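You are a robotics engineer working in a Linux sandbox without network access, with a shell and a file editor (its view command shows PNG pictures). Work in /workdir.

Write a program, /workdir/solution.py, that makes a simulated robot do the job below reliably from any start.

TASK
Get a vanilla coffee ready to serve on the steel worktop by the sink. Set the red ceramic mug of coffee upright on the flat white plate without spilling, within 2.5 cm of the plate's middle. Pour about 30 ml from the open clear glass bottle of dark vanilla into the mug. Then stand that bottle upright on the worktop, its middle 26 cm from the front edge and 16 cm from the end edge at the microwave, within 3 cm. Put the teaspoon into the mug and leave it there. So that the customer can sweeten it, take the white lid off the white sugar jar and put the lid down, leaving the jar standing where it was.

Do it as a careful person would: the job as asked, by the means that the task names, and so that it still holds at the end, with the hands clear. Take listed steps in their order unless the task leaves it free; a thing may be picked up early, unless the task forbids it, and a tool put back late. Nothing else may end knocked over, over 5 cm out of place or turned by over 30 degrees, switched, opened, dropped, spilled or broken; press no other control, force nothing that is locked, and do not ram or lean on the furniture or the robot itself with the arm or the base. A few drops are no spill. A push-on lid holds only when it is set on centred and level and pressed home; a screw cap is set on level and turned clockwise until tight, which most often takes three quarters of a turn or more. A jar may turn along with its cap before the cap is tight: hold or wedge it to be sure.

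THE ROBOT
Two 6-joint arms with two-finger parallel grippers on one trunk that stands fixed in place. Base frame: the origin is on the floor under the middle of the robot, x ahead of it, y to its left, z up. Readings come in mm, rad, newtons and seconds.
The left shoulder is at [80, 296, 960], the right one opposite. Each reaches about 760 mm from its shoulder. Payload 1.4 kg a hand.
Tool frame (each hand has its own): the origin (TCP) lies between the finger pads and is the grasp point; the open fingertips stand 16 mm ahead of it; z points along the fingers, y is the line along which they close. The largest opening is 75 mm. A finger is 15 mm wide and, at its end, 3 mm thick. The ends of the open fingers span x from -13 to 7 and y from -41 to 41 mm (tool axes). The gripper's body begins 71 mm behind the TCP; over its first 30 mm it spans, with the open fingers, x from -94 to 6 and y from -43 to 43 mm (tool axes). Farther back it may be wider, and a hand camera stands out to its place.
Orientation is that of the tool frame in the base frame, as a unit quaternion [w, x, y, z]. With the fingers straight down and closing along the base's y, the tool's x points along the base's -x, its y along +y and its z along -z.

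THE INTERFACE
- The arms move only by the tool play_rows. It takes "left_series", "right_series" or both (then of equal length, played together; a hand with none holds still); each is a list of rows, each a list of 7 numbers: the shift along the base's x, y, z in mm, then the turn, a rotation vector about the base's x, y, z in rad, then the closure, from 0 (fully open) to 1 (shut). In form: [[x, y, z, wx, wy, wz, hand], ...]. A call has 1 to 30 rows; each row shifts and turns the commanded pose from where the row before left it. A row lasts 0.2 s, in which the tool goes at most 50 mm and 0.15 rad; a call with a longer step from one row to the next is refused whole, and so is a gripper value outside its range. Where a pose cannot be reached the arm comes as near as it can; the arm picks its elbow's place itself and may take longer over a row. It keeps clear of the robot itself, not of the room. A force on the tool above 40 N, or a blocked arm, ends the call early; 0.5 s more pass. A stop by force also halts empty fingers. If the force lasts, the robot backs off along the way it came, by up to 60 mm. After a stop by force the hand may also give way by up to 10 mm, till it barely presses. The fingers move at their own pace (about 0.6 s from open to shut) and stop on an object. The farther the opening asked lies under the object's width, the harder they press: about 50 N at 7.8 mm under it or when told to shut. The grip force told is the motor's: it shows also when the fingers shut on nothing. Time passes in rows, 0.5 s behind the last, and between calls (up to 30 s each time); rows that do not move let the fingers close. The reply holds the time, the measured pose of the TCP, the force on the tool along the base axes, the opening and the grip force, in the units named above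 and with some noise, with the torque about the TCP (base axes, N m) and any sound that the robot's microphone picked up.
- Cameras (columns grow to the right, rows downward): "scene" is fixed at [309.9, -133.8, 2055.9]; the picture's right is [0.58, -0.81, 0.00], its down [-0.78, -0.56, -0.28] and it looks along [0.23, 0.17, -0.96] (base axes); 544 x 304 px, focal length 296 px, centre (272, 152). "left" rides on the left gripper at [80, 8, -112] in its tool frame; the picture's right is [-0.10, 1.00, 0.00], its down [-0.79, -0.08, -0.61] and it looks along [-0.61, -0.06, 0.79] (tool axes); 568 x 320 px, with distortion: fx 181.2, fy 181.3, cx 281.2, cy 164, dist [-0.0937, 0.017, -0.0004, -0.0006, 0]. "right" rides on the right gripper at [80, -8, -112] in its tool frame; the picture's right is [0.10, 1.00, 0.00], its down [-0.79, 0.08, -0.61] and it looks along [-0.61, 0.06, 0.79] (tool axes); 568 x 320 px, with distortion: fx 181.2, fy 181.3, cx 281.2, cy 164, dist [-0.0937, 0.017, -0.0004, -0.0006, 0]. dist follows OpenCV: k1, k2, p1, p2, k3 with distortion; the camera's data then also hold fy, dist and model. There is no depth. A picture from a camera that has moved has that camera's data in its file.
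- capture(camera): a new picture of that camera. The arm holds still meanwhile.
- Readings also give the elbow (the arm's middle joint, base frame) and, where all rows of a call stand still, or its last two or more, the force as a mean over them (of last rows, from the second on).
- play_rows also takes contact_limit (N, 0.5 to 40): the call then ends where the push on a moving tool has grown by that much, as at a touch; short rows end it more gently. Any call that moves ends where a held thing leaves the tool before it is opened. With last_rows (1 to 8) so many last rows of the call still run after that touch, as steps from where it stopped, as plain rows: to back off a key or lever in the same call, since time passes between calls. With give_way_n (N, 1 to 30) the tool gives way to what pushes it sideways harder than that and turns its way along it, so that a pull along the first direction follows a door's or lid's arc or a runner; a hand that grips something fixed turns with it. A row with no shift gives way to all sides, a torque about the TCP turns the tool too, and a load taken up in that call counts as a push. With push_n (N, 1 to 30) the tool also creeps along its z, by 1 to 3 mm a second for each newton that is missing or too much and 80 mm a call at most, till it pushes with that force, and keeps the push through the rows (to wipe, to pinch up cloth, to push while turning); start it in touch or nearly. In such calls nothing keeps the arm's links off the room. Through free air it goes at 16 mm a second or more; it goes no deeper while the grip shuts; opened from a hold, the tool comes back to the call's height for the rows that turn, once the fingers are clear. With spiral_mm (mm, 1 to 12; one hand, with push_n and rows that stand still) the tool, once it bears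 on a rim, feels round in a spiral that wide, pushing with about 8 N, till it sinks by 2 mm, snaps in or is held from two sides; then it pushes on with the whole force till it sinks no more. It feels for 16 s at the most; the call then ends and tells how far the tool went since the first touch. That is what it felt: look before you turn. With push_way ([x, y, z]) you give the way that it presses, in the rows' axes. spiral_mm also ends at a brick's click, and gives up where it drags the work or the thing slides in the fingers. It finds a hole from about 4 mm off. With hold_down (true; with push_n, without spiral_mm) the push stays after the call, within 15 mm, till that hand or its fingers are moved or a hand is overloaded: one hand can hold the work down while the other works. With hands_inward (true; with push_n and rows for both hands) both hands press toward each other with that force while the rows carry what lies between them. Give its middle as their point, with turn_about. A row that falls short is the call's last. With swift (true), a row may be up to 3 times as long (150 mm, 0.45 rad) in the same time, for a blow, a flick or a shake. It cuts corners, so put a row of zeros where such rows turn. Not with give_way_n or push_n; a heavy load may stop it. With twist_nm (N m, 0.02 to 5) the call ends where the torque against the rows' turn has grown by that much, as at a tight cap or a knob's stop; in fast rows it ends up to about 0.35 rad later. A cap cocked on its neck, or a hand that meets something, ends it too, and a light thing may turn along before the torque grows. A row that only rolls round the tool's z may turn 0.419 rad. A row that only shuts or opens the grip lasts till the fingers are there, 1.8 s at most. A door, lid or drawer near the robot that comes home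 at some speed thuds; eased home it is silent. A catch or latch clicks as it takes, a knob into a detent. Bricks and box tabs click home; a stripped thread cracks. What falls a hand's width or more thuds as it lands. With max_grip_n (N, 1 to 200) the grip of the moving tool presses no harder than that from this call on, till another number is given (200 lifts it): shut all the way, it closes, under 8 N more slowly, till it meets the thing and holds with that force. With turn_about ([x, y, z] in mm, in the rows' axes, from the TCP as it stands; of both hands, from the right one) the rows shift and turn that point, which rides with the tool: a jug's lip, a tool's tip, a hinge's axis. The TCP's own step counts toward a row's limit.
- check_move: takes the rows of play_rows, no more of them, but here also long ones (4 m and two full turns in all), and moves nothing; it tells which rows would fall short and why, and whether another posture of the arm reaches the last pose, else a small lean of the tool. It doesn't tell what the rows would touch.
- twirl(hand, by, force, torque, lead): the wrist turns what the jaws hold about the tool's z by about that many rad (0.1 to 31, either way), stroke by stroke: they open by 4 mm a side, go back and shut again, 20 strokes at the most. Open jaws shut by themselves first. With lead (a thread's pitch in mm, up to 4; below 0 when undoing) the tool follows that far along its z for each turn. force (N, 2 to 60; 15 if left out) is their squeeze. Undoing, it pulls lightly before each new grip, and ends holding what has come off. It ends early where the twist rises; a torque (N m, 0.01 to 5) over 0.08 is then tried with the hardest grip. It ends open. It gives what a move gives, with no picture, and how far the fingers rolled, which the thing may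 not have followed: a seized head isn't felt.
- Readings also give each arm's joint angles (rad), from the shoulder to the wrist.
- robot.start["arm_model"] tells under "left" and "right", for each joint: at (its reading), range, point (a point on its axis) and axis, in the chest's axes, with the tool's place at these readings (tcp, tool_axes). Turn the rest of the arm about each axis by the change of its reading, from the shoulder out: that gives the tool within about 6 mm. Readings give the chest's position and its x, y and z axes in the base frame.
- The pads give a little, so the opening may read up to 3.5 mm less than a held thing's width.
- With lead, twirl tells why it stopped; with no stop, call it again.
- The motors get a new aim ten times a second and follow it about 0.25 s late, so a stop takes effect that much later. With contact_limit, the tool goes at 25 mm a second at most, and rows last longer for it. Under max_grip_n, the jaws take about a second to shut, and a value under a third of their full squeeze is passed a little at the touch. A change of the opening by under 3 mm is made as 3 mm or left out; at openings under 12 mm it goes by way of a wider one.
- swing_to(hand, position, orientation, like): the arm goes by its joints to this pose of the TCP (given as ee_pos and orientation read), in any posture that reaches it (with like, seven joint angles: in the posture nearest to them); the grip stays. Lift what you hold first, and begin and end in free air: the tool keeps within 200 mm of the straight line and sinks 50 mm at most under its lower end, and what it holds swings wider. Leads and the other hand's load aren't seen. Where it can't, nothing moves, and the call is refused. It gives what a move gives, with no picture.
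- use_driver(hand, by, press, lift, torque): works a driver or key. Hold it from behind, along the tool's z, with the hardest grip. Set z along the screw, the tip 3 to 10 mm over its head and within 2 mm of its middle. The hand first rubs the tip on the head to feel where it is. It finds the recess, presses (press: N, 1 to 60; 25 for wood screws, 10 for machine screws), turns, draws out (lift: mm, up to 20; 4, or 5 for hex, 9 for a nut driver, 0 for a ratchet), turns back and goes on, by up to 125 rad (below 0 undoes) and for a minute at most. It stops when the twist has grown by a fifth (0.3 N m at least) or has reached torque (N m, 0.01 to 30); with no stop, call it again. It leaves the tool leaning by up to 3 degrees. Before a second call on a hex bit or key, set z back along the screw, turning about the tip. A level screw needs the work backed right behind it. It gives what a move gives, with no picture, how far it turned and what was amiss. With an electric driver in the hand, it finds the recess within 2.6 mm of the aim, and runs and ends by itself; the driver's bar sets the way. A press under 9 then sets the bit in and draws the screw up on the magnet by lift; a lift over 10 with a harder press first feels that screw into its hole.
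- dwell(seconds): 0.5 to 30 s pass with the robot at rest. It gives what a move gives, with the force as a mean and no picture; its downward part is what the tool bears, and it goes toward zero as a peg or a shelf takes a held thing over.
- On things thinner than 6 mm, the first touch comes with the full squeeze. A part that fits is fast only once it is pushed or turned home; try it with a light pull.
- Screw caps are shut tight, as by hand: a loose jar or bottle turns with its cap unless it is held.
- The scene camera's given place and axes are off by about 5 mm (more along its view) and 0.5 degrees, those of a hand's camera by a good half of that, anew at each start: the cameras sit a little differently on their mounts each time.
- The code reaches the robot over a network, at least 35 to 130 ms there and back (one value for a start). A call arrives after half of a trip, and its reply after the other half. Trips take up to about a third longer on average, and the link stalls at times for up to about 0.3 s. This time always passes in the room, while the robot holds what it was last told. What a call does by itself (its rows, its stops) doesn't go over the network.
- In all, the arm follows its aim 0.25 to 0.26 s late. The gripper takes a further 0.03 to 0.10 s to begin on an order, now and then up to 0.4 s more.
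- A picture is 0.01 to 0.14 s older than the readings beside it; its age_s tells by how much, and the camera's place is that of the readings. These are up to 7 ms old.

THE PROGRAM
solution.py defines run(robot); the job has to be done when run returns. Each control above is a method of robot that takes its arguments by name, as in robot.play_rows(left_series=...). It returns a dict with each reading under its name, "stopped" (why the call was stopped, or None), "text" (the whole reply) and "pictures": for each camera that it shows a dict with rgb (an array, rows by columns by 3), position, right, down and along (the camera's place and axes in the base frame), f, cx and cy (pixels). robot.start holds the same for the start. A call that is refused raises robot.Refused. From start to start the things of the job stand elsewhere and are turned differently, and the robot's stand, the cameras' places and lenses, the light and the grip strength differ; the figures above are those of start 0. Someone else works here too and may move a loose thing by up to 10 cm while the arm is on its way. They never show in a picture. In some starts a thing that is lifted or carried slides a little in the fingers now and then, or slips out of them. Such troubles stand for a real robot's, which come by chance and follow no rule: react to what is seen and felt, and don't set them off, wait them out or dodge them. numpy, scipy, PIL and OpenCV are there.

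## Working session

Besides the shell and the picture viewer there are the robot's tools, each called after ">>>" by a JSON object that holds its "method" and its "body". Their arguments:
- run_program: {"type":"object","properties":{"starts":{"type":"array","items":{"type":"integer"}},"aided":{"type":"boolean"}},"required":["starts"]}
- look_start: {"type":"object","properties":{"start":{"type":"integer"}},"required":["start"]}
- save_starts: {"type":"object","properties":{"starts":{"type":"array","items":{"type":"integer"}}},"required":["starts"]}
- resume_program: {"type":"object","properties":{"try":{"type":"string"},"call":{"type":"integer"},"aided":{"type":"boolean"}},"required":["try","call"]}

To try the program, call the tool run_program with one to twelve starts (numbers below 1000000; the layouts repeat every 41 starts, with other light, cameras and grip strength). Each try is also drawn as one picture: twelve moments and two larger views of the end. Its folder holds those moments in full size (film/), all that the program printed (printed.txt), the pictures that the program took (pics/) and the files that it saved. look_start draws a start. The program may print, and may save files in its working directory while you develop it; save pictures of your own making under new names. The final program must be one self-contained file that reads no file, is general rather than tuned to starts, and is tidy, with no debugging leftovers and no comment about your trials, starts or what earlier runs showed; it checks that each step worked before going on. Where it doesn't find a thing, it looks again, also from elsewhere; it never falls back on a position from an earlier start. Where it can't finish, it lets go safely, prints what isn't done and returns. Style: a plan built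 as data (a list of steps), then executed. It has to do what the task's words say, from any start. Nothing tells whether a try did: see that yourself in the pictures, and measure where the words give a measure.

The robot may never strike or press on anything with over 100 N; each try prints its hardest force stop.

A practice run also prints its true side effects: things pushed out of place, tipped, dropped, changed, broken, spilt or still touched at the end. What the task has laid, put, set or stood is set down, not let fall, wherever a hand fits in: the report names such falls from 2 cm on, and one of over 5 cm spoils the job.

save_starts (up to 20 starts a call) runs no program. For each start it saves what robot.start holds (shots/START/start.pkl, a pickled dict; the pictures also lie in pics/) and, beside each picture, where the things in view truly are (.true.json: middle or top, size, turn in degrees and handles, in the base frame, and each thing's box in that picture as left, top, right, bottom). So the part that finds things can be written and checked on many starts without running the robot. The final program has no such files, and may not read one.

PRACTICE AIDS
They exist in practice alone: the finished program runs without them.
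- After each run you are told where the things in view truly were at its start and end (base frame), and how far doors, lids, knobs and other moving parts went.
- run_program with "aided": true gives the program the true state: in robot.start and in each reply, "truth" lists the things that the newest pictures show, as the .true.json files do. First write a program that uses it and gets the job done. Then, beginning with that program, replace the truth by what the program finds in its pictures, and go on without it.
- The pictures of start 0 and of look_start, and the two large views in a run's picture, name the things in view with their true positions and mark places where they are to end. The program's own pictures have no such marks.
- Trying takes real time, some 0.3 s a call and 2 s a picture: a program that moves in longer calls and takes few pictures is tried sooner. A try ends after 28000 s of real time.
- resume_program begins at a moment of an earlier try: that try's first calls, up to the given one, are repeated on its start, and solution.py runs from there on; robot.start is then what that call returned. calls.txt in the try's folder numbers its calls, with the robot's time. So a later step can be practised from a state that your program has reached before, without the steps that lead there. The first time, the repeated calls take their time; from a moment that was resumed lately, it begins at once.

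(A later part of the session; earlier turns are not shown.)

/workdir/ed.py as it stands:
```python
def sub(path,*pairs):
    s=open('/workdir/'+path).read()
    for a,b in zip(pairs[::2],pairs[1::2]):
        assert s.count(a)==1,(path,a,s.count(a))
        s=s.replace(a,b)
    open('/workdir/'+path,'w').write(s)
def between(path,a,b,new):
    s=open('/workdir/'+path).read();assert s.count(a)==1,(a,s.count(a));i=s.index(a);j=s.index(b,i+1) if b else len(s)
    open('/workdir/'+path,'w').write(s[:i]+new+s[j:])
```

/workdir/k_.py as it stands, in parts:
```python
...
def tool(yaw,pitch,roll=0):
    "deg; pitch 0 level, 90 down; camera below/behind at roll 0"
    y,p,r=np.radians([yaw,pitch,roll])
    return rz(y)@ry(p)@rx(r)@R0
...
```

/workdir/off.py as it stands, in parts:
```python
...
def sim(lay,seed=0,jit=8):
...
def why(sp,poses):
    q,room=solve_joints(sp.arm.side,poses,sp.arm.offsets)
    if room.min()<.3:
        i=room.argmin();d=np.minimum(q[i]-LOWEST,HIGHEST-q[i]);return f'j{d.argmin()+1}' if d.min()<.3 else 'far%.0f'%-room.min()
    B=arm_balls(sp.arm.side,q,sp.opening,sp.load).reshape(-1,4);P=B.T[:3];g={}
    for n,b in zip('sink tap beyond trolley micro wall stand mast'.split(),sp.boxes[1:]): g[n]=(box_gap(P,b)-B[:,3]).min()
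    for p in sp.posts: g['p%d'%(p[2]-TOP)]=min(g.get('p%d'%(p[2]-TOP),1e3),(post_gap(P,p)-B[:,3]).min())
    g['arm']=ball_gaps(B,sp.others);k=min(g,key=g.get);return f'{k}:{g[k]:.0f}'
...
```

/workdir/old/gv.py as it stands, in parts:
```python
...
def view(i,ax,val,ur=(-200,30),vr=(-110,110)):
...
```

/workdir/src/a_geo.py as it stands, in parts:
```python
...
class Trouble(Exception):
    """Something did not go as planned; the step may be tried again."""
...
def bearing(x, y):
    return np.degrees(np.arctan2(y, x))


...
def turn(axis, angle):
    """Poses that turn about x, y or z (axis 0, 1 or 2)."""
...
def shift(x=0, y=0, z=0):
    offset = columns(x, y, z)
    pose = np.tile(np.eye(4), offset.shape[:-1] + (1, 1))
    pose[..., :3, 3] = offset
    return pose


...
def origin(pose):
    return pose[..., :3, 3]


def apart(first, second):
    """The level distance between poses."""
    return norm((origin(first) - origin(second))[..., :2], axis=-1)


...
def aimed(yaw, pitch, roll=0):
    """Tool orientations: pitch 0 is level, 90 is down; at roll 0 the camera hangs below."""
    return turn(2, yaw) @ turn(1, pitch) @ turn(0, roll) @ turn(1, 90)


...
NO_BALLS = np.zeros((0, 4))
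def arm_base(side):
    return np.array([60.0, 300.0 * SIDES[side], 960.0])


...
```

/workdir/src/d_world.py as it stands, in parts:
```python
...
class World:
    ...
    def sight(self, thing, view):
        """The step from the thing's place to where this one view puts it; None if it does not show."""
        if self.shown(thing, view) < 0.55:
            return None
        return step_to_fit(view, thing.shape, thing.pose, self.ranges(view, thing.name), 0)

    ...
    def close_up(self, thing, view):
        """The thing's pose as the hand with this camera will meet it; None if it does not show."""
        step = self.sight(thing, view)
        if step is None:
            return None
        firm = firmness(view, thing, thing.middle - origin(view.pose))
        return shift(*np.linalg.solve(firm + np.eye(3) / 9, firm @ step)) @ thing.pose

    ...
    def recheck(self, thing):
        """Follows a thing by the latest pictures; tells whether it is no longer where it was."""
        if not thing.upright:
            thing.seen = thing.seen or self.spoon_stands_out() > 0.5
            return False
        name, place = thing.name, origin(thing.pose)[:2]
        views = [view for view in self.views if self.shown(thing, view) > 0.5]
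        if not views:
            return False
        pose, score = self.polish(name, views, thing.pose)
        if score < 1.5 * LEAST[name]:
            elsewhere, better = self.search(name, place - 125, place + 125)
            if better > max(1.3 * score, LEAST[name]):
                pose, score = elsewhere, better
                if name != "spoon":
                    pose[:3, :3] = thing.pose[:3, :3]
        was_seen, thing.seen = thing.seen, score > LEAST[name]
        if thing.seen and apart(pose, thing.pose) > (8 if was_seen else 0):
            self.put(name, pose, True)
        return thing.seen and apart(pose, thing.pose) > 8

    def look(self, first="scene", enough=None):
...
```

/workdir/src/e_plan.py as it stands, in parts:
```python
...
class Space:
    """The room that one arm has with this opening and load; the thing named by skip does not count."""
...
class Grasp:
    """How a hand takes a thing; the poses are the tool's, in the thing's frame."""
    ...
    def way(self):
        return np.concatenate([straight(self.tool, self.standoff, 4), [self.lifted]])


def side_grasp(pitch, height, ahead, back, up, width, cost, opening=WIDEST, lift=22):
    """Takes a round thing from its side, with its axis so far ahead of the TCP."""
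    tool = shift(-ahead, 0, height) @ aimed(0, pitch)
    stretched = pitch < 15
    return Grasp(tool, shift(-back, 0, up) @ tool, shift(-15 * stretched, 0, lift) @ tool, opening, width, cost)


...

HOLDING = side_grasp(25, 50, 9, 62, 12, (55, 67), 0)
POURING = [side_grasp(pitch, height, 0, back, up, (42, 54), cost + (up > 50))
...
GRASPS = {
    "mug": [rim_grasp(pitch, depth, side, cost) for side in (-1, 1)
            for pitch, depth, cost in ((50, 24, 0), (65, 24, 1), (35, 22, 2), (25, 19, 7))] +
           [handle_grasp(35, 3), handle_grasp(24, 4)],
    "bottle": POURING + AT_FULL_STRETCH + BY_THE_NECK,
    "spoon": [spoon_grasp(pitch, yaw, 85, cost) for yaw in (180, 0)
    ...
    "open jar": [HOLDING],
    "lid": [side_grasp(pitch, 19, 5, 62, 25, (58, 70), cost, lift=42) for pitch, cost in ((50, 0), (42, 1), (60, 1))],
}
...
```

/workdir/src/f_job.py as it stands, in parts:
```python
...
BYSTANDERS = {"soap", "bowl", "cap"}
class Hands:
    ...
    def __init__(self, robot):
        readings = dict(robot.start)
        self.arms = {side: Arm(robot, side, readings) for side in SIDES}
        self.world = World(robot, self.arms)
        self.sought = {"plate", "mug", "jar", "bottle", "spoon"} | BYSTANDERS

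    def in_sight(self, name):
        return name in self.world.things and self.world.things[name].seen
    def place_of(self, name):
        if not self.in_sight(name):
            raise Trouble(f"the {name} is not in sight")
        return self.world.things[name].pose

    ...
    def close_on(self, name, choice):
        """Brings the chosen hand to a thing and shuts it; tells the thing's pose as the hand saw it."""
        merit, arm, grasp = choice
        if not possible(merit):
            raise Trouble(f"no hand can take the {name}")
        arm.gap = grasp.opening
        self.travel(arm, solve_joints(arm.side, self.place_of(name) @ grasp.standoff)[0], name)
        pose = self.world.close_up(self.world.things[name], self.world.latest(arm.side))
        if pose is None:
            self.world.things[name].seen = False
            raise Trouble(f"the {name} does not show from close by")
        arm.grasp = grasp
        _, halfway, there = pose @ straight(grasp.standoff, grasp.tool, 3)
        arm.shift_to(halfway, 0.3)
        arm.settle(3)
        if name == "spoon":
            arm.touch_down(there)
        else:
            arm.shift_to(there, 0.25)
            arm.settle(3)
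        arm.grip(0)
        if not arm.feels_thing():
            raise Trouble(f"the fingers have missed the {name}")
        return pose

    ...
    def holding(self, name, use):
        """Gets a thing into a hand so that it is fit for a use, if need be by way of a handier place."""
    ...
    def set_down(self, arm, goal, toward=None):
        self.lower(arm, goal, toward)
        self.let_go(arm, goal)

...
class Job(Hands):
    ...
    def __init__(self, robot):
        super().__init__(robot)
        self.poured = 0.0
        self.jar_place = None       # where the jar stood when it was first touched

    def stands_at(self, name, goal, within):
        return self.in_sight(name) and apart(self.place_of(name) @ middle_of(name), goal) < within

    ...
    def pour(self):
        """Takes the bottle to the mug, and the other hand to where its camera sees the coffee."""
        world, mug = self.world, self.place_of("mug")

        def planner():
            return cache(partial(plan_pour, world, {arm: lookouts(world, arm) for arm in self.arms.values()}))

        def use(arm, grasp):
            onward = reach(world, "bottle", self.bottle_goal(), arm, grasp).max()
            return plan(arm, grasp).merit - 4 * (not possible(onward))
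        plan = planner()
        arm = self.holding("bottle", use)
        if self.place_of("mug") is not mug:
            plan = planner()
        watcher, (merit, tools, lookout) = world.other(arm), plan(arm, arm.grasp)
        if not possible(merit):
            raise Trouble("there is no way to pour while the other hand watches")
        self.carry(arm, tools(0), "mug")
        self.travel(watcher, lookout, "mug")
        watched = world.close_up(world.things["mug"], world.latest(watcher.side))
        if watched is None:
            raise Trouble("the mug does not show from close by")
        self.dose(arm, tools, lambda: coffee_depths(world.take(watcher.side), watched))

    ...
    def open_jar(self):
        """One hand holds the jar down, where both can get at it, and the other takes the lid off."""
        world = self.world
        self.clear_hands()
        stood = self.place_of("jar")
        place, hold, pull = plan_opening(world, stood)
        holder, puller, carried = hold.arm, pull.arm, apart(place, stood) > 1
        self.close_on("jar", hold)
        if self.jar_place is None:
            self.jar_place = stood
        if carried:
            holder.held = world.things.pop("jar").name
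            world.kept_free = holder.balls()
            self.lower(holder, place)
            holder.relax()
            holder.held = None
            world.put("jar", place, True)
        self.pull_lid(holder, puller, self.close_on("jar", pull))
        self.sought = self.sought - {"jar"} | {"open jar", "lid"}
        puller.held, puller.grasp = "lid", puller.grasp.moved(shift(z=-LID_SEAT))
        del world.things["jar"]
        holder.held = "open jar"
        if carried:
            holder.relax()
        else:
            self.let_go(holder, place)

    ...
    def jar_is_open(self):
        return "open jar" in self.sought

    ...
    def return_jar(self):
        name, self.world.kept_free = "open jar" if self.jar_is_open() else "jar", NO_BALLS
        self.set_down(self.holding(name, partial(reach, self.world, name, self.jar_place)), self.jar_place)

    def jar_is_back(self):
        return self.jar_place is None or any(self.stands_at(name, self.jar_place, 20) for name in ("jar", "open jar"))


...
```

View /workdir/v/a.png

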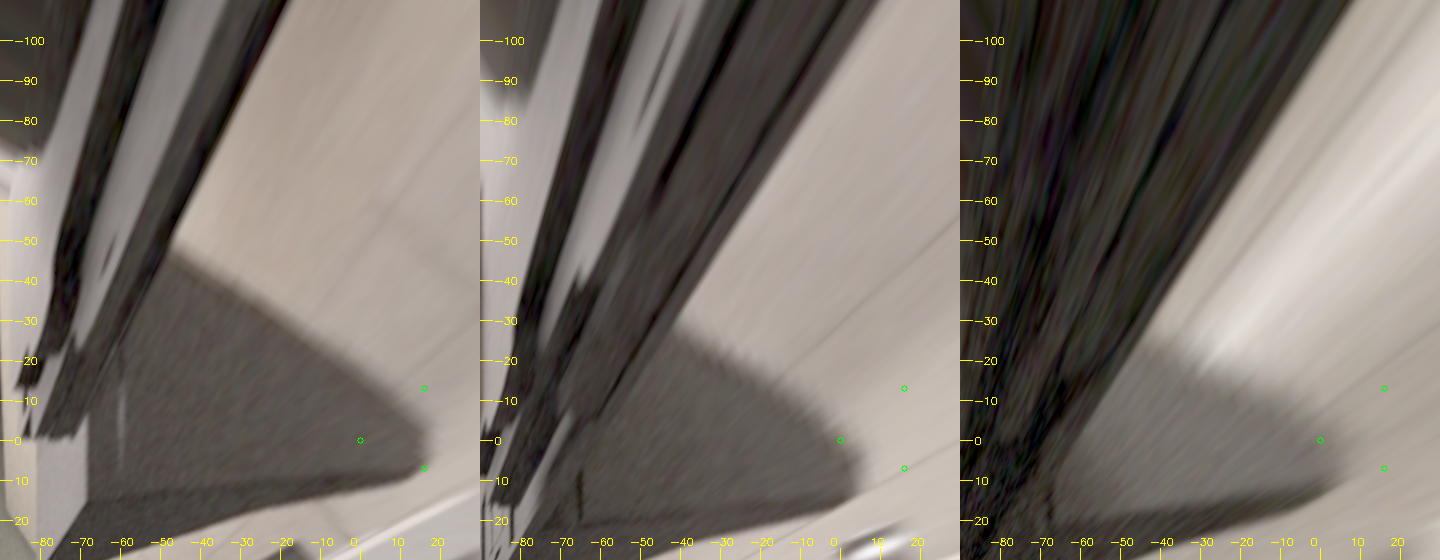

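```bash
cd /workdir && python - <<'E'
from ed import *
sub('src/e_plan.py',
'''    stretched = pitch < 15
    return Grasp(tool, shift(-back, 0, up) @ tool, shift(-15 * stretched, 0, lift) @ tool, opening, width, cost)''',
'''    standoff = shift(-ahead - back, 0, height + up) @ aimed(0, max(pitch, 0.6 * height - 58))
    return Grasp(tool, standoff, shift(-15 * (pitch < 15), 0, lift) @ tool, opening, width, cost)''',
'HOLDING = side_grasp(25, 50, 9, 62, 12, (55, 67), 0)','HOLDING = side_grasp(18, 68, 3, 62, 8, (39, 57), 0)      # by the jar\'s waist',
'side_grasp(pitch, 19, 5, 62, 25, (58, 70)','side_grasp(pitch, 19, 0, 66, 25, (58, 70)',
)
sub('src/d_world.py',
'''        """The thing's pose as the hand with this camera will meet it; None if it does not show."""
        step = self.sight(thing, view)
        if step is None:
            return None
''','''        """The thing's pose as the hand with this camera will meet it."""
        if not thing.seen:
            raise Trouble(f"the {thing.name} does not show from close by")
        step = self.sight(thing, view)
        if step is None:
            return thing.pose
''',
'''        return thing.seen and apart(pose, thing.pose) > 8
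''','''        from_above = views[0].camera.arm is None or len(views) == len(self.cameras)
        return thing.seen and apart(pose, thing.pose) > (8 if from_above else 20)
''')
sub('src/d_world.py','from_above = views[0].camera.arm is None or len(views) == len(self.cameras)','from_above = any(view.camera.name == "scene" for view in views)')
sub('src/f_job.py',
'''        if pose is None:
            self.world.things[name].seen = False
            raise Trouble(f"the {name} does not show from close by")
        arm.grasp = grasp
''','''        self.first_places.setdefault(name, self.place_of(name))
        arm.grasp = grasp
''',
'''        if watched is None:
            raise Trouble("the mug does not show from close by")
''','',
'''| BYSTANDERS
''','''| BYSTANDERS
        self.first_places = {}      # where each thing stood when it was first touched
''',
'''        self.jar_place = None       # where the jar stood when it was first touched
''','',
'''        if self.jar_place is None:
            self.jar_place = stood
''','',
'''        name, self.world.kept_free = "open jar" if self.jar_is_open() else "jar", NO_BALLS
        self.set_down(self.holding(name, partial(reach, self.world, name, self.jar_place)), self.jar_place)
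''','''        name, place = "open jar" if self.jar_is_open() else "jar", self.first_places["jar"]
        self.world.kept_free = NO_BALLS
        self.set_down(self.holding(name, partial(reach, self.world, name, place)), place)
''',
'''        return self.jar_place is None or any(self.stands_at(name, self.jar_place, 20) for name in ("jar", "open jar"))
''','''        place = self.first_places.get("jar")
        return place is None or self.stands_at("jar", place, 20) or self.stands_at("open jar", place, 20)
''')
E
cat off.py offall.sh build.sh; nproc
```

```text
"""offline planner test with a kinematic fake"""
from dv import *
import dv,pickle,io,contextlib
class Fake:
    class Refused(Exception): pass
    def __init__(s,lay):
        s.start=pickle.load(open(f'shots/{lay}/start.pkl','rb'));s.n=0;s.rows=0;s.notes=[]
    def play_rows(s,**kw):
        (k,rows),=kw.items();side=k.split('_')[0];a=s.job.arms[side];rows=np.array(rows);s.n+=1;s.rows+=len(rows)
        assert len(rows)<=30 and norm(rows[:,:3],axis=1).max()<=50 and norm(rows[:,3:6],axis=1).max()<=.15,(len(rows),norm(rows[:,:3],axis=1).max(),norm(rows[:,3:6],axis=1).max())
        q=sys._getframe(1).f_locals['commands'][-1]-a.lead-a.give(a.target)
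        f=sys._getframe(1);st=[]
        while f: st.append(f.f_code.co_name);L=f.f_locals if f.f_code.co_name=='touch_down' else None;f=f.f_back;q=a.read if L and 'depth' in L else q
        if 'open_jar' in st and 'bear' in st and a.pull>8: q=a.read+[0,-3,0,0,0,0]
        sg=SIDES[side];ang=np.radians([-sg*q[0],q[1],0,q[2],q[3],90+sg*q[4],-sg*q[5]])
        op=a.gap if a.gap>0 else (np.mean(a.grasp.width) if a.grasp else 0)
        return {side+'_joint angles':ang,side+'_opening':op,'stopped':None,'text':''}
def sim(lay,seed=0,jit=8):
    rng=np.random.default_rng(seed*100+lay);T=layout(lay);r=Fake(lay);j=Job(r);r.job=j;w=j.world
    c=np.array(T['brown vanilla cap']['centre'][:2])+[-150,70];w.corner=c
    for n in('plate','mug','jar','bottle','spoon','cap'):
        t=T[NAMES[n]];w.put(n,shift(*(truepos(t,n)+rng.uniform(-jit,jit,2)*(n!='cap')*(seed>0)),TOP)@turn(2,t['yaw'] if n in('mug','spoon') else 0),True)
    w.put('soap',shift(*(c+[550,-600]),TOP),True);w.put('bowl',shift(*(c+[500,-380]),TOP),True)
    for a in j.arms.values():
        a.offsets=rng.normal(size=6)*[.6,.7,.9,2,2.5,3]*(seed>0);a.follow(mirrored(a.side,HOME))
    def look(*a):
        for t in w.things.values(): t.seen=True
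        return False
    w.look=look;w.regauge=lambda a:None;w.latest=lambda c:None;w.take=lambda c:None;w.close_up=lambda t,v:t.pose
    d=[50.]
    def cd(v,m): d[0]-=2;return np.full(20,d[0])
    dv.coffee_depths=cd
    out=[];pk=j.close_on
    def close_on(name,ch):
        if ch.arm: out.append(f"{name[:3]}{ch.arm.side[0].upper()}{np.degrees(np.arcsin(-ch.grasp.tool[2,2])):.0f}:{ch.merit:.0f}")
        return pk(name,ch)
    j.close_on=close_on
    t=time.time()
    try:
        for st in PLAN[1:]:
            if not st.is_done(j): st.do(j);j.review()
            assert st.is_done(j),st.words
    except Trouble as e: out.append('FAIL '+st.words[:12]+': '+str(e))
    return j,f"{lay:2d} "+' '.join(out)+f" | {r.n} {r.rows} {time.time()-t:.0f}s"
def main():
    seed=int(sys.argv[1])
    for lay in map(int,sys.argv[2:]): print(sim(lay,seed)[1],flush=True)
def top(w,extra=(),side=False,size=1.0):
    """top view (x up, y left) of things and ball sets"""
    im=np.full((int(700*size),int(1000*size),3),255,np.uint8)
    def P(x,y): return (int((550-y)*size),int((850-x)*size))
    for p in posts_of(w,None): cv2.circle(im,P(p[0],p[1]),int(p[3]*size),(0,0,0),2 if p[2]>TOP+50 else 1)
    cv2.line(im,P(w.corner[0],w.corner[1]),P(w.corner[0],-500),(0,0,0));cv2.line(im,P(w.corner[0],w.corner[1]),P(900,w.corner[1]),(0,0,0))
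    for B,c in extra:
        for b in B.reshape(-1,4): cv2.circle(im,P(b[0],b[1]),int(b[3]*size),c,1)
    return im
def staged(lay,seed=0,upto='mug'):
    rng=np.random.default_rng(seed*100+lay);T=layout(lay);r=Fake(lay);j=Job(r);r.job=j;w=j.world
    c=np.array(T['brown vanilla cap']['centre'][:2])+[-150,70];w.corner=c
    for n in('plate','mug','jar','bottle','spoon','cap'):
        t=T[NAMES[n]];w.put(n,shift(*truepos(t,n),TOP)@turn(2,t['yaw'] if n in('mug','spoon') else 0),True)
    w.put('soap',shift(*(c+[550,-600]),TOP),True);w.put('bowl',shift(*(c+[500,-380]),TOP),True)
    for a in j.arms.values(): a.follow(mirrored(a.side,HOME))
    if upto: w.put('mug',shift(*origin(w.things['plate'].pose)[:2],TOP+9)@turn(2,120),True)
    return j,w,*j.arms.values()
def why(sp,poses):
    q,room=solve_joints(sp.arm.side,poses,sp.arm.offsets)
    if room.min()<.3:
        i=room.argmin();d=np.minimum(q[i]-LOWEST,HIGHEST-q[i]);return f'j{d.argmin()+1}' if d.min()<.3 else 'far%.0f'%-room.min()
    B=arm_balls(sp.arm.side,q,sp.opening,sp.load).reshape(-1,4);P=B.T[:3];g={}
    for n,b in zip('sink tap beyond trolley micro wall stand mast'.split(),sp.boxes[1:]): g[n]=(box_gap(P,b)-B[:,3]).min()
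    for p in sp.posts: g['p%d'%(p[2]-TOP)]=min(g.get('p%d'%(p[2]-TOP),1e3),(post_gap(P,p)-B[:,3]).min())
    g['arm']=ball_gaps(B,sp.others);k=min(g,key=g.get);return f'{k}:{g[k]:.0f}'
if __name__=='__main__': main()
export OMP_NUM_THREADS=1 OPENBLAS_NUM_THREADS=1
python off.py $1 $(seq 0 20) > /tmp/o1.txt 2>&1 &
python off.py $1 $(seq 21 40) > /tmp/o2.txt 2>&1; wait; cat /tmp/o1.txt /tmp/o2.txt
cd /workdir; cat src/[a-y]_*.py src/z_dev.py > solution.py; python -c "import solution"
2
```

```bash
cd /workdir && python - <<'E'
from ed import *
sub('src/d_world.py',
'''        if not thing.seen:
            raise Trouble(f"the {thing.name} does not show from close by")
        step = self.sight(thing, view)
        if step is None:
            return thing.pose
''','''        step = self.sight(thing, view)
        if step is None:
            if not thing.seen:
                raise Trouble(f"the {thing.name} does not show from close by")
            return thing.pose
''')
sub('src/e_plan.py','''    standoff = shift(-ahead - back, 0, height + up) @ aimed(0, max(pitch, 0.6 * height - 58))
''','''    looking_down = max(pitch, 0.55 * (height - 90))     # enough for the camera to see the thing's foot
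    standoff = shift(-ahead - back, 0, height + up) @ aimed(0, looking_down)
''')
E
bash build.sh; time bash offall.sh 1
```

```text
 0 mugL35:22 botL17:12 spoR70:23 spoL70:14 jarR18:14 jarL50:14 | 110 832 11s
 1 mugR50:25 botL22:17 botL45:22 spoR70:17 jarR18:5 jarL50:5 | 119 880 11s
 2 mugR50:25 botL28:16 spoR80:8 jarR18:5 jarL50:5 | 107 869 10s
 3 mugR25:18 botL10:10 spoR90:11 jarR18:4 jarL50:4 | 109 912 8s
 4 mugR35:23 mugL35:10 botL10:10 spoL42:19 spoR70:22 spoR90:8 jarL18:-2 jarR42:-2 | 154 1264 10s
 5 mugR35:21 botL30:20 botL22:14 spoR70:17 jarR18:6 jarL50:6 | 121 968 28s
 6 mugR35:23 botL17:21 botR22:17 spoR70:13 jarR18:14 jarL42:14 | 110 887 20s
 7 mugR50:25 botR17:15 spoR70:17 jarR18:7 jarL50:7 | 108 872 24s
 8 mugL24:9 botL17:9 spoL55:21 spoL90:9 jarL18:-2 jarR42:-2 | 123 1016 13s
 9 mugR35:23 botL3:8 botL17:14 spoR90:24 spoR70:17 jarR18:5 jarL50:5 | 138 1097 35s
10 mugR35:23 botL3:11 botR22:16 spoR90:10 jarR18:14 jarL50:14 | 111 942 17s
11 mugR35:23 botL22:19 spoR90:11 jarR18:5 jarL50:5 | 106 828 9s
12 mugR35:23 botR22:17 botL45:22 spoR70:17 jarR18:5 jarL50:5 | 119 935 13s
13 mugR35:23 botL22:14 spoR70:12 jarR18:14 jarL42:14 | 98 849 8s
14 mugR50:25 botL22:16 spoR70:17 jarR18:5 jarL50:5 | 107 838 12s
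15 mugR35:23 botL17:16 spoL55:22 spoL70:17 jarR18:6 jarL50:6 | 122 943 16s
16 mugR50:25 botL17:17 spoR55:20 spoR70:17 jarL18:15 jarR50:15 | 110 807 20s
17 mugR25:18 botR22:17 spoR70:16 jarL18:15 jarR50:15 | 97 818 12s
18 mugR25:18 botL22:17 spoR42:19 spoR70:17 jarR18:15 jarL50:15 | 111 857 12s
19 mugR35:23 botL13:11 spoL55:22 spoR70:17 jarR18:12 jarL50:12 | 111 901 24s
20 mugR50:25 botL17:11 spoR90:11 jarR18:7 jarL50:7 | 109 905 12s
21 mugR35:23 botL17:14 spoR70:17 jarL18:15 jarR50:15 | 95 706 7s
22 mugR50:25 botL22:16 spoR70:17 jarR18:11 jarL50:11 | 98 789 9s
23 mugR35:23 botR17:13 spoR70:16 jarL18:6 jarR50:6 | 108 920 10s
24 mugR50:25 botL22:21 spoR70:17 jarR18:6 jarL50:6 | 108 833 9s
25 mugR50:25 botL3:8 botR22:18 spoR80:8 jarL18:15 jarR50:15 | 112 957 10s
26 mugR50:25 botL17:16 spoR70:17 jarR18:14 jarL50:14 | 96 750 12s
27 mugR35:23 botL3:-2 botR22:16 spoR70:17 jarL18:15 jarR50:15 | 110 905 32s
28 mugR50:25 botL22:20 spoR90:12 jarR18:6 jarL50:6 | 104 833 15s
29 mugR50:23 mugR35:12 botL22:24 botR10:8 botL22:25 spoR70:23 spoR90:12 jarR18:13 jarL42:13 | 154 1214 39s
30 mugR35:23 FAIL pour 30 ml o: no hand can take the bottle | 18 128 18s
31 mugR35:23 mugL35:22 botL17:8 spoR70:23 spoL70:15 jarR18:10 jarL42:10 | 127 1048 23s
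32 mugR35:23 botL10:12 spoR80:24 spoR70:17 jarR18:14 jarL42:14 | 109 817 12s
33 mugR50:25 botL10:5 spoR70:16 jarR18:6 jarL50:6 | 107 842 9s
34 mugR50:25 botL22:7 botL45:22 spoR70:17 jarR18:-0 jarL42:-0 | 123 1046 17s
35 mugR35:23 botL22:19 spoR90:23 spoR70:17 jarR18:5 jarL50:5 | 122 979 17s
36 mugR50:25 botL17:16 spoR70:17 jarL18:13 jarR42:13 | 95 732 11s
37 mugR25:18 botL3:8 botR22:13 spoR70:18 spoR70:16 jarL18:11 jarR42:11 | 127 1078 19s
38 mugL35:23 botL10:9 spoL42:19 spoL70:16 jarR18:13 jarL42:13 | 110 860 16s
39 mugR50:25 botL17:18 spoR80:8 jarR18:14 jarL50:14 | 95 714 11s
40 mugR35:23 botL22:16 spoR70:17 jarR18:15 jarL50:15 | 95 693 11s
real	5m27.092s
user	10m11.257s
sys	0m11.308s
```

```bash
cd /workdir && cat > t20.py <<'E'
from off import *
lay,seed=int(sys.argv[1]),int(sys.argv[2])
j,s=sim(lay,seed);w=j.world;print(s)
for n,t in w.things.items(): print(n,origin(t.pose)[:2].round(),end='; ')
print(w.corner)
b=w.things['bottle'].pose
for a in j.arms.values():
  for g in GRASPS['bottle'][8:]:
    sp=Space(w,a,g.opening,skip='bottle');rad=bearing(*(origin(b)-arm_base(a.side))[:2])
    if norm((origin(b)-arm_base(a.side))[:2])>830: continue
    print(a.side[0],round(np.degrees(np.arcsin(-g.tool[2,2]))),origin(g.tool).round(),[ [why(sp,(shift(*origin(b))@turn(2,rad+d)@p)[None]) for p in g.way()[[0,3,4]]] for d in (0,10,-10)])
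E
python t20.py 30 1
```

```text
30 mugR35:23 FAIL pour 30 ml o: no hand can take the bottle | 18 128 19s
plate [ 559. -161.]; jar [571.  59.]; bottle [749.   4.]; spoon [ 386. -227.]; cap [500. 230.]; soap [ 900. -300.]; bowl [850. -80.]; mug [ 563. -168.]; [350. 300.]
l 10 [ 0.  0. 89.] [['far-0', 'p145:-21', 'p145:-6'], ['far3', 'p145:-41', 'p145:-15'], ['far3', 'p145:-7', 'p145:7']]
l 10 [-10.   0.  89.] [['p145:-20', 'p145:-20', 'p145:-13'], ['p145:-20', 'p145:-32', 'p145:-25'], ['p145:-10', 'p145:-14', 'p145:6']]
l 10 [-18.   0.  89.] [['p145:-20', 'p145:-19', 'p145:-17'], ['p145:-20', 'p145:-24', 'p145:-32'], ['p145:-11', 'p145:-22', 'p145:7']]
l 3 [  0.   0. 105.] [['p145:-23', 'p145:-21', 'p145:-1'], ['p145:-23', 'p145:-43', 'p145:-6'], ['p145:-12', 'p145:-4', 'p145:3']]
l 3 [-10.   0. 105.] [['p145:-23', 'p145:-20', 'p145:-7'], ['p145:-23', 'p145:-34', 'p145:-16'], ['p145:-13', 'p145:-14', 'p145:4']]
l 3 [-18.   0. 105.] [['p145:-23', 'p145:-16', 'p145:-12'], ['p145:-23', 'p145:-26', 'p145:-24'], ['p145:-14', 'p145:-22', 'p145:5']]
l 60 [ -8.   0. 153.] [['far205', 'far205', 'far216'], ['far207', 'far206', 'far217'], ['far207', 'far206', 'far217']]
l 45 [ -7.   0. 152.] [['far142', 'far129', 'far152'], ['far144', 'far131', 'far154'], ['far144', 'far131', 'far154']]
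l 30 [ -6.   0. 150.] [['far80', 'far66', 'far90'], ['far83', 'far69', 'far93'], ['far83', 'far69', 'far93']]
l 10 [ -6.   0. 146.] [['far11', 'far42', 'far5'], ['far14', 'far46', 'far8'], ['far14', 'far46', 'far8']]
l -6 [-12.   0. 143.] [['p145:-12', 'far27', 'p145:-1'], ['p145:-12', 'far31', 'p145:-4'], ['p145:-5', 'far31', 'p145:15']]
r 10 [ 0.  0. 89.] [['far3', 'p20:-5', 'p20:14'], ['far6', 'p20:-5', 'p20:12'], ['far6', 'p20:-0', 'p20:24']]
r 10 [-10.   0.  89.] [['p20:-1', 'p20:-5', 'p20:12'], ['p20:-8', 'p20:-5', 'p20:12'], ['p20:16', 'p145:-3', 'p20:20']]
r 10 [-18.   0.  89.] [['p20:-6', 'p20:-5', 'p20:12'], ['p20:-10', 'p20:-5', 'p20:12'], ['p20:12', 'p145:-5', 'p145:16']]
r 3 [  0.   0. 105.] [['p20:15', 'p20:7', 'p20:17'], ['p20:8', 'p20:7', 'p20:13'], ['p20:28', 'p145:1', 'p20:28']]
r 3 [-10.   0. 105.] [['p20:6', 'p20:7', 'p20:13'], ['p20:-1', 'p104:3', 'p20:12'], ['p20:21', 'p145:-3', 'p145:20']]
r 3 [-18.   0. 105.] [['p20:-0', 'p20:7', 'p20:12'], ['p20:-8', 'p104:-3', 'p20:12'], ['p20:16', 'p145:-5', 'p145:14']]
r 60 [ -8.   0. 153.] [['far208', 'far208', 'far218'], ['far209', 'far209', 'far220'], ['far209', 'far209', 'far220']]
r 45 [ -7.   0. 152.] [['far145', 'far131', 'far155'], ['far147', 'far134', 'far157'], ['far147', 'far134', 'far157']]
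r 30 [ -6.   0. 150.] [['far83', 'far69', 'far93'], ['far86', 'far72', 'far96'], ['far86', 'far72', 'far96']]
r 10 [ -6.   0. 146.] [['far14', 'far45', 'far8'], ['far17', 'far49', 'far11'], ['far17', 'far49', 'far11']]
r -6 [-12.   0. 143.] [['p97:23', 'far29', 'p20:34'], ['p104:17', 'far33', 'p20:32'], ['p97:31', 'far33', 'p145:30']]
```

```bash
cd /workdir && python - <<'E'
from ed import *
sub('src/e_plan.py','''    looking_down = max(pitch, 0.55 * (height - 90))     # enough for the camera to see the thing's foot
    standoff = shift(-ahead - back, 0, height + up) @ aimed(0, looking_down)
''','''    nod = max(0.55 * (height - 90) - pitch, 0)      # lets the camera see the thing down to its foot
    standoff = shift(-ahead - back - 1.3 * nod, 0, height + up) @ aimed(0, pitch + nod)
''')
E
bash build.sh; export OMP_NUM_THREADS=1; (python off.py 1 30 9 10 25 & python off.py 0 30 27 37 9; wait)
```

```text
30 mugR35:23 botR-6:0 botL17:12 spoR70:17 jarL18:4 jarR50:4 | 123 1010 30s
30 mugR35:23 botR-6:10 botR22:14 botL30:19 spoR70:17 jarL18:4 jarR50:4 | 135 1106 32s
27 mugR35:23 botL3:7 botR22:18 spoR70:17 jarL18:15 jarR50:15 | 109 883 20s
 9 mugR35:23 botL3:8 botL17:14 spoR90:24 spoR70:17 jarR18:5 jarL50:5 | 138 1098 37s
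37 mugR25:18 botL3:11 botR22:13 spoR70:19 spoR70:16 jarL18:12 jarR42:12 | 128 1084 25s
10 mugR35:23 botL3:11 botR22:16 spoR90:10 jarR18:14 jarL50:14 | 111 944 17s
25 mugR50:25 botL3:8 botR22:18 spoR80:8 jarL18:15 jarR50:15 | 112 959 16s
 9 mugR35:23 botL3:5 botL17:14 spoR90:24 spoR70:17 jarR18:5 jarL50:5 | 135 1093 31s
```

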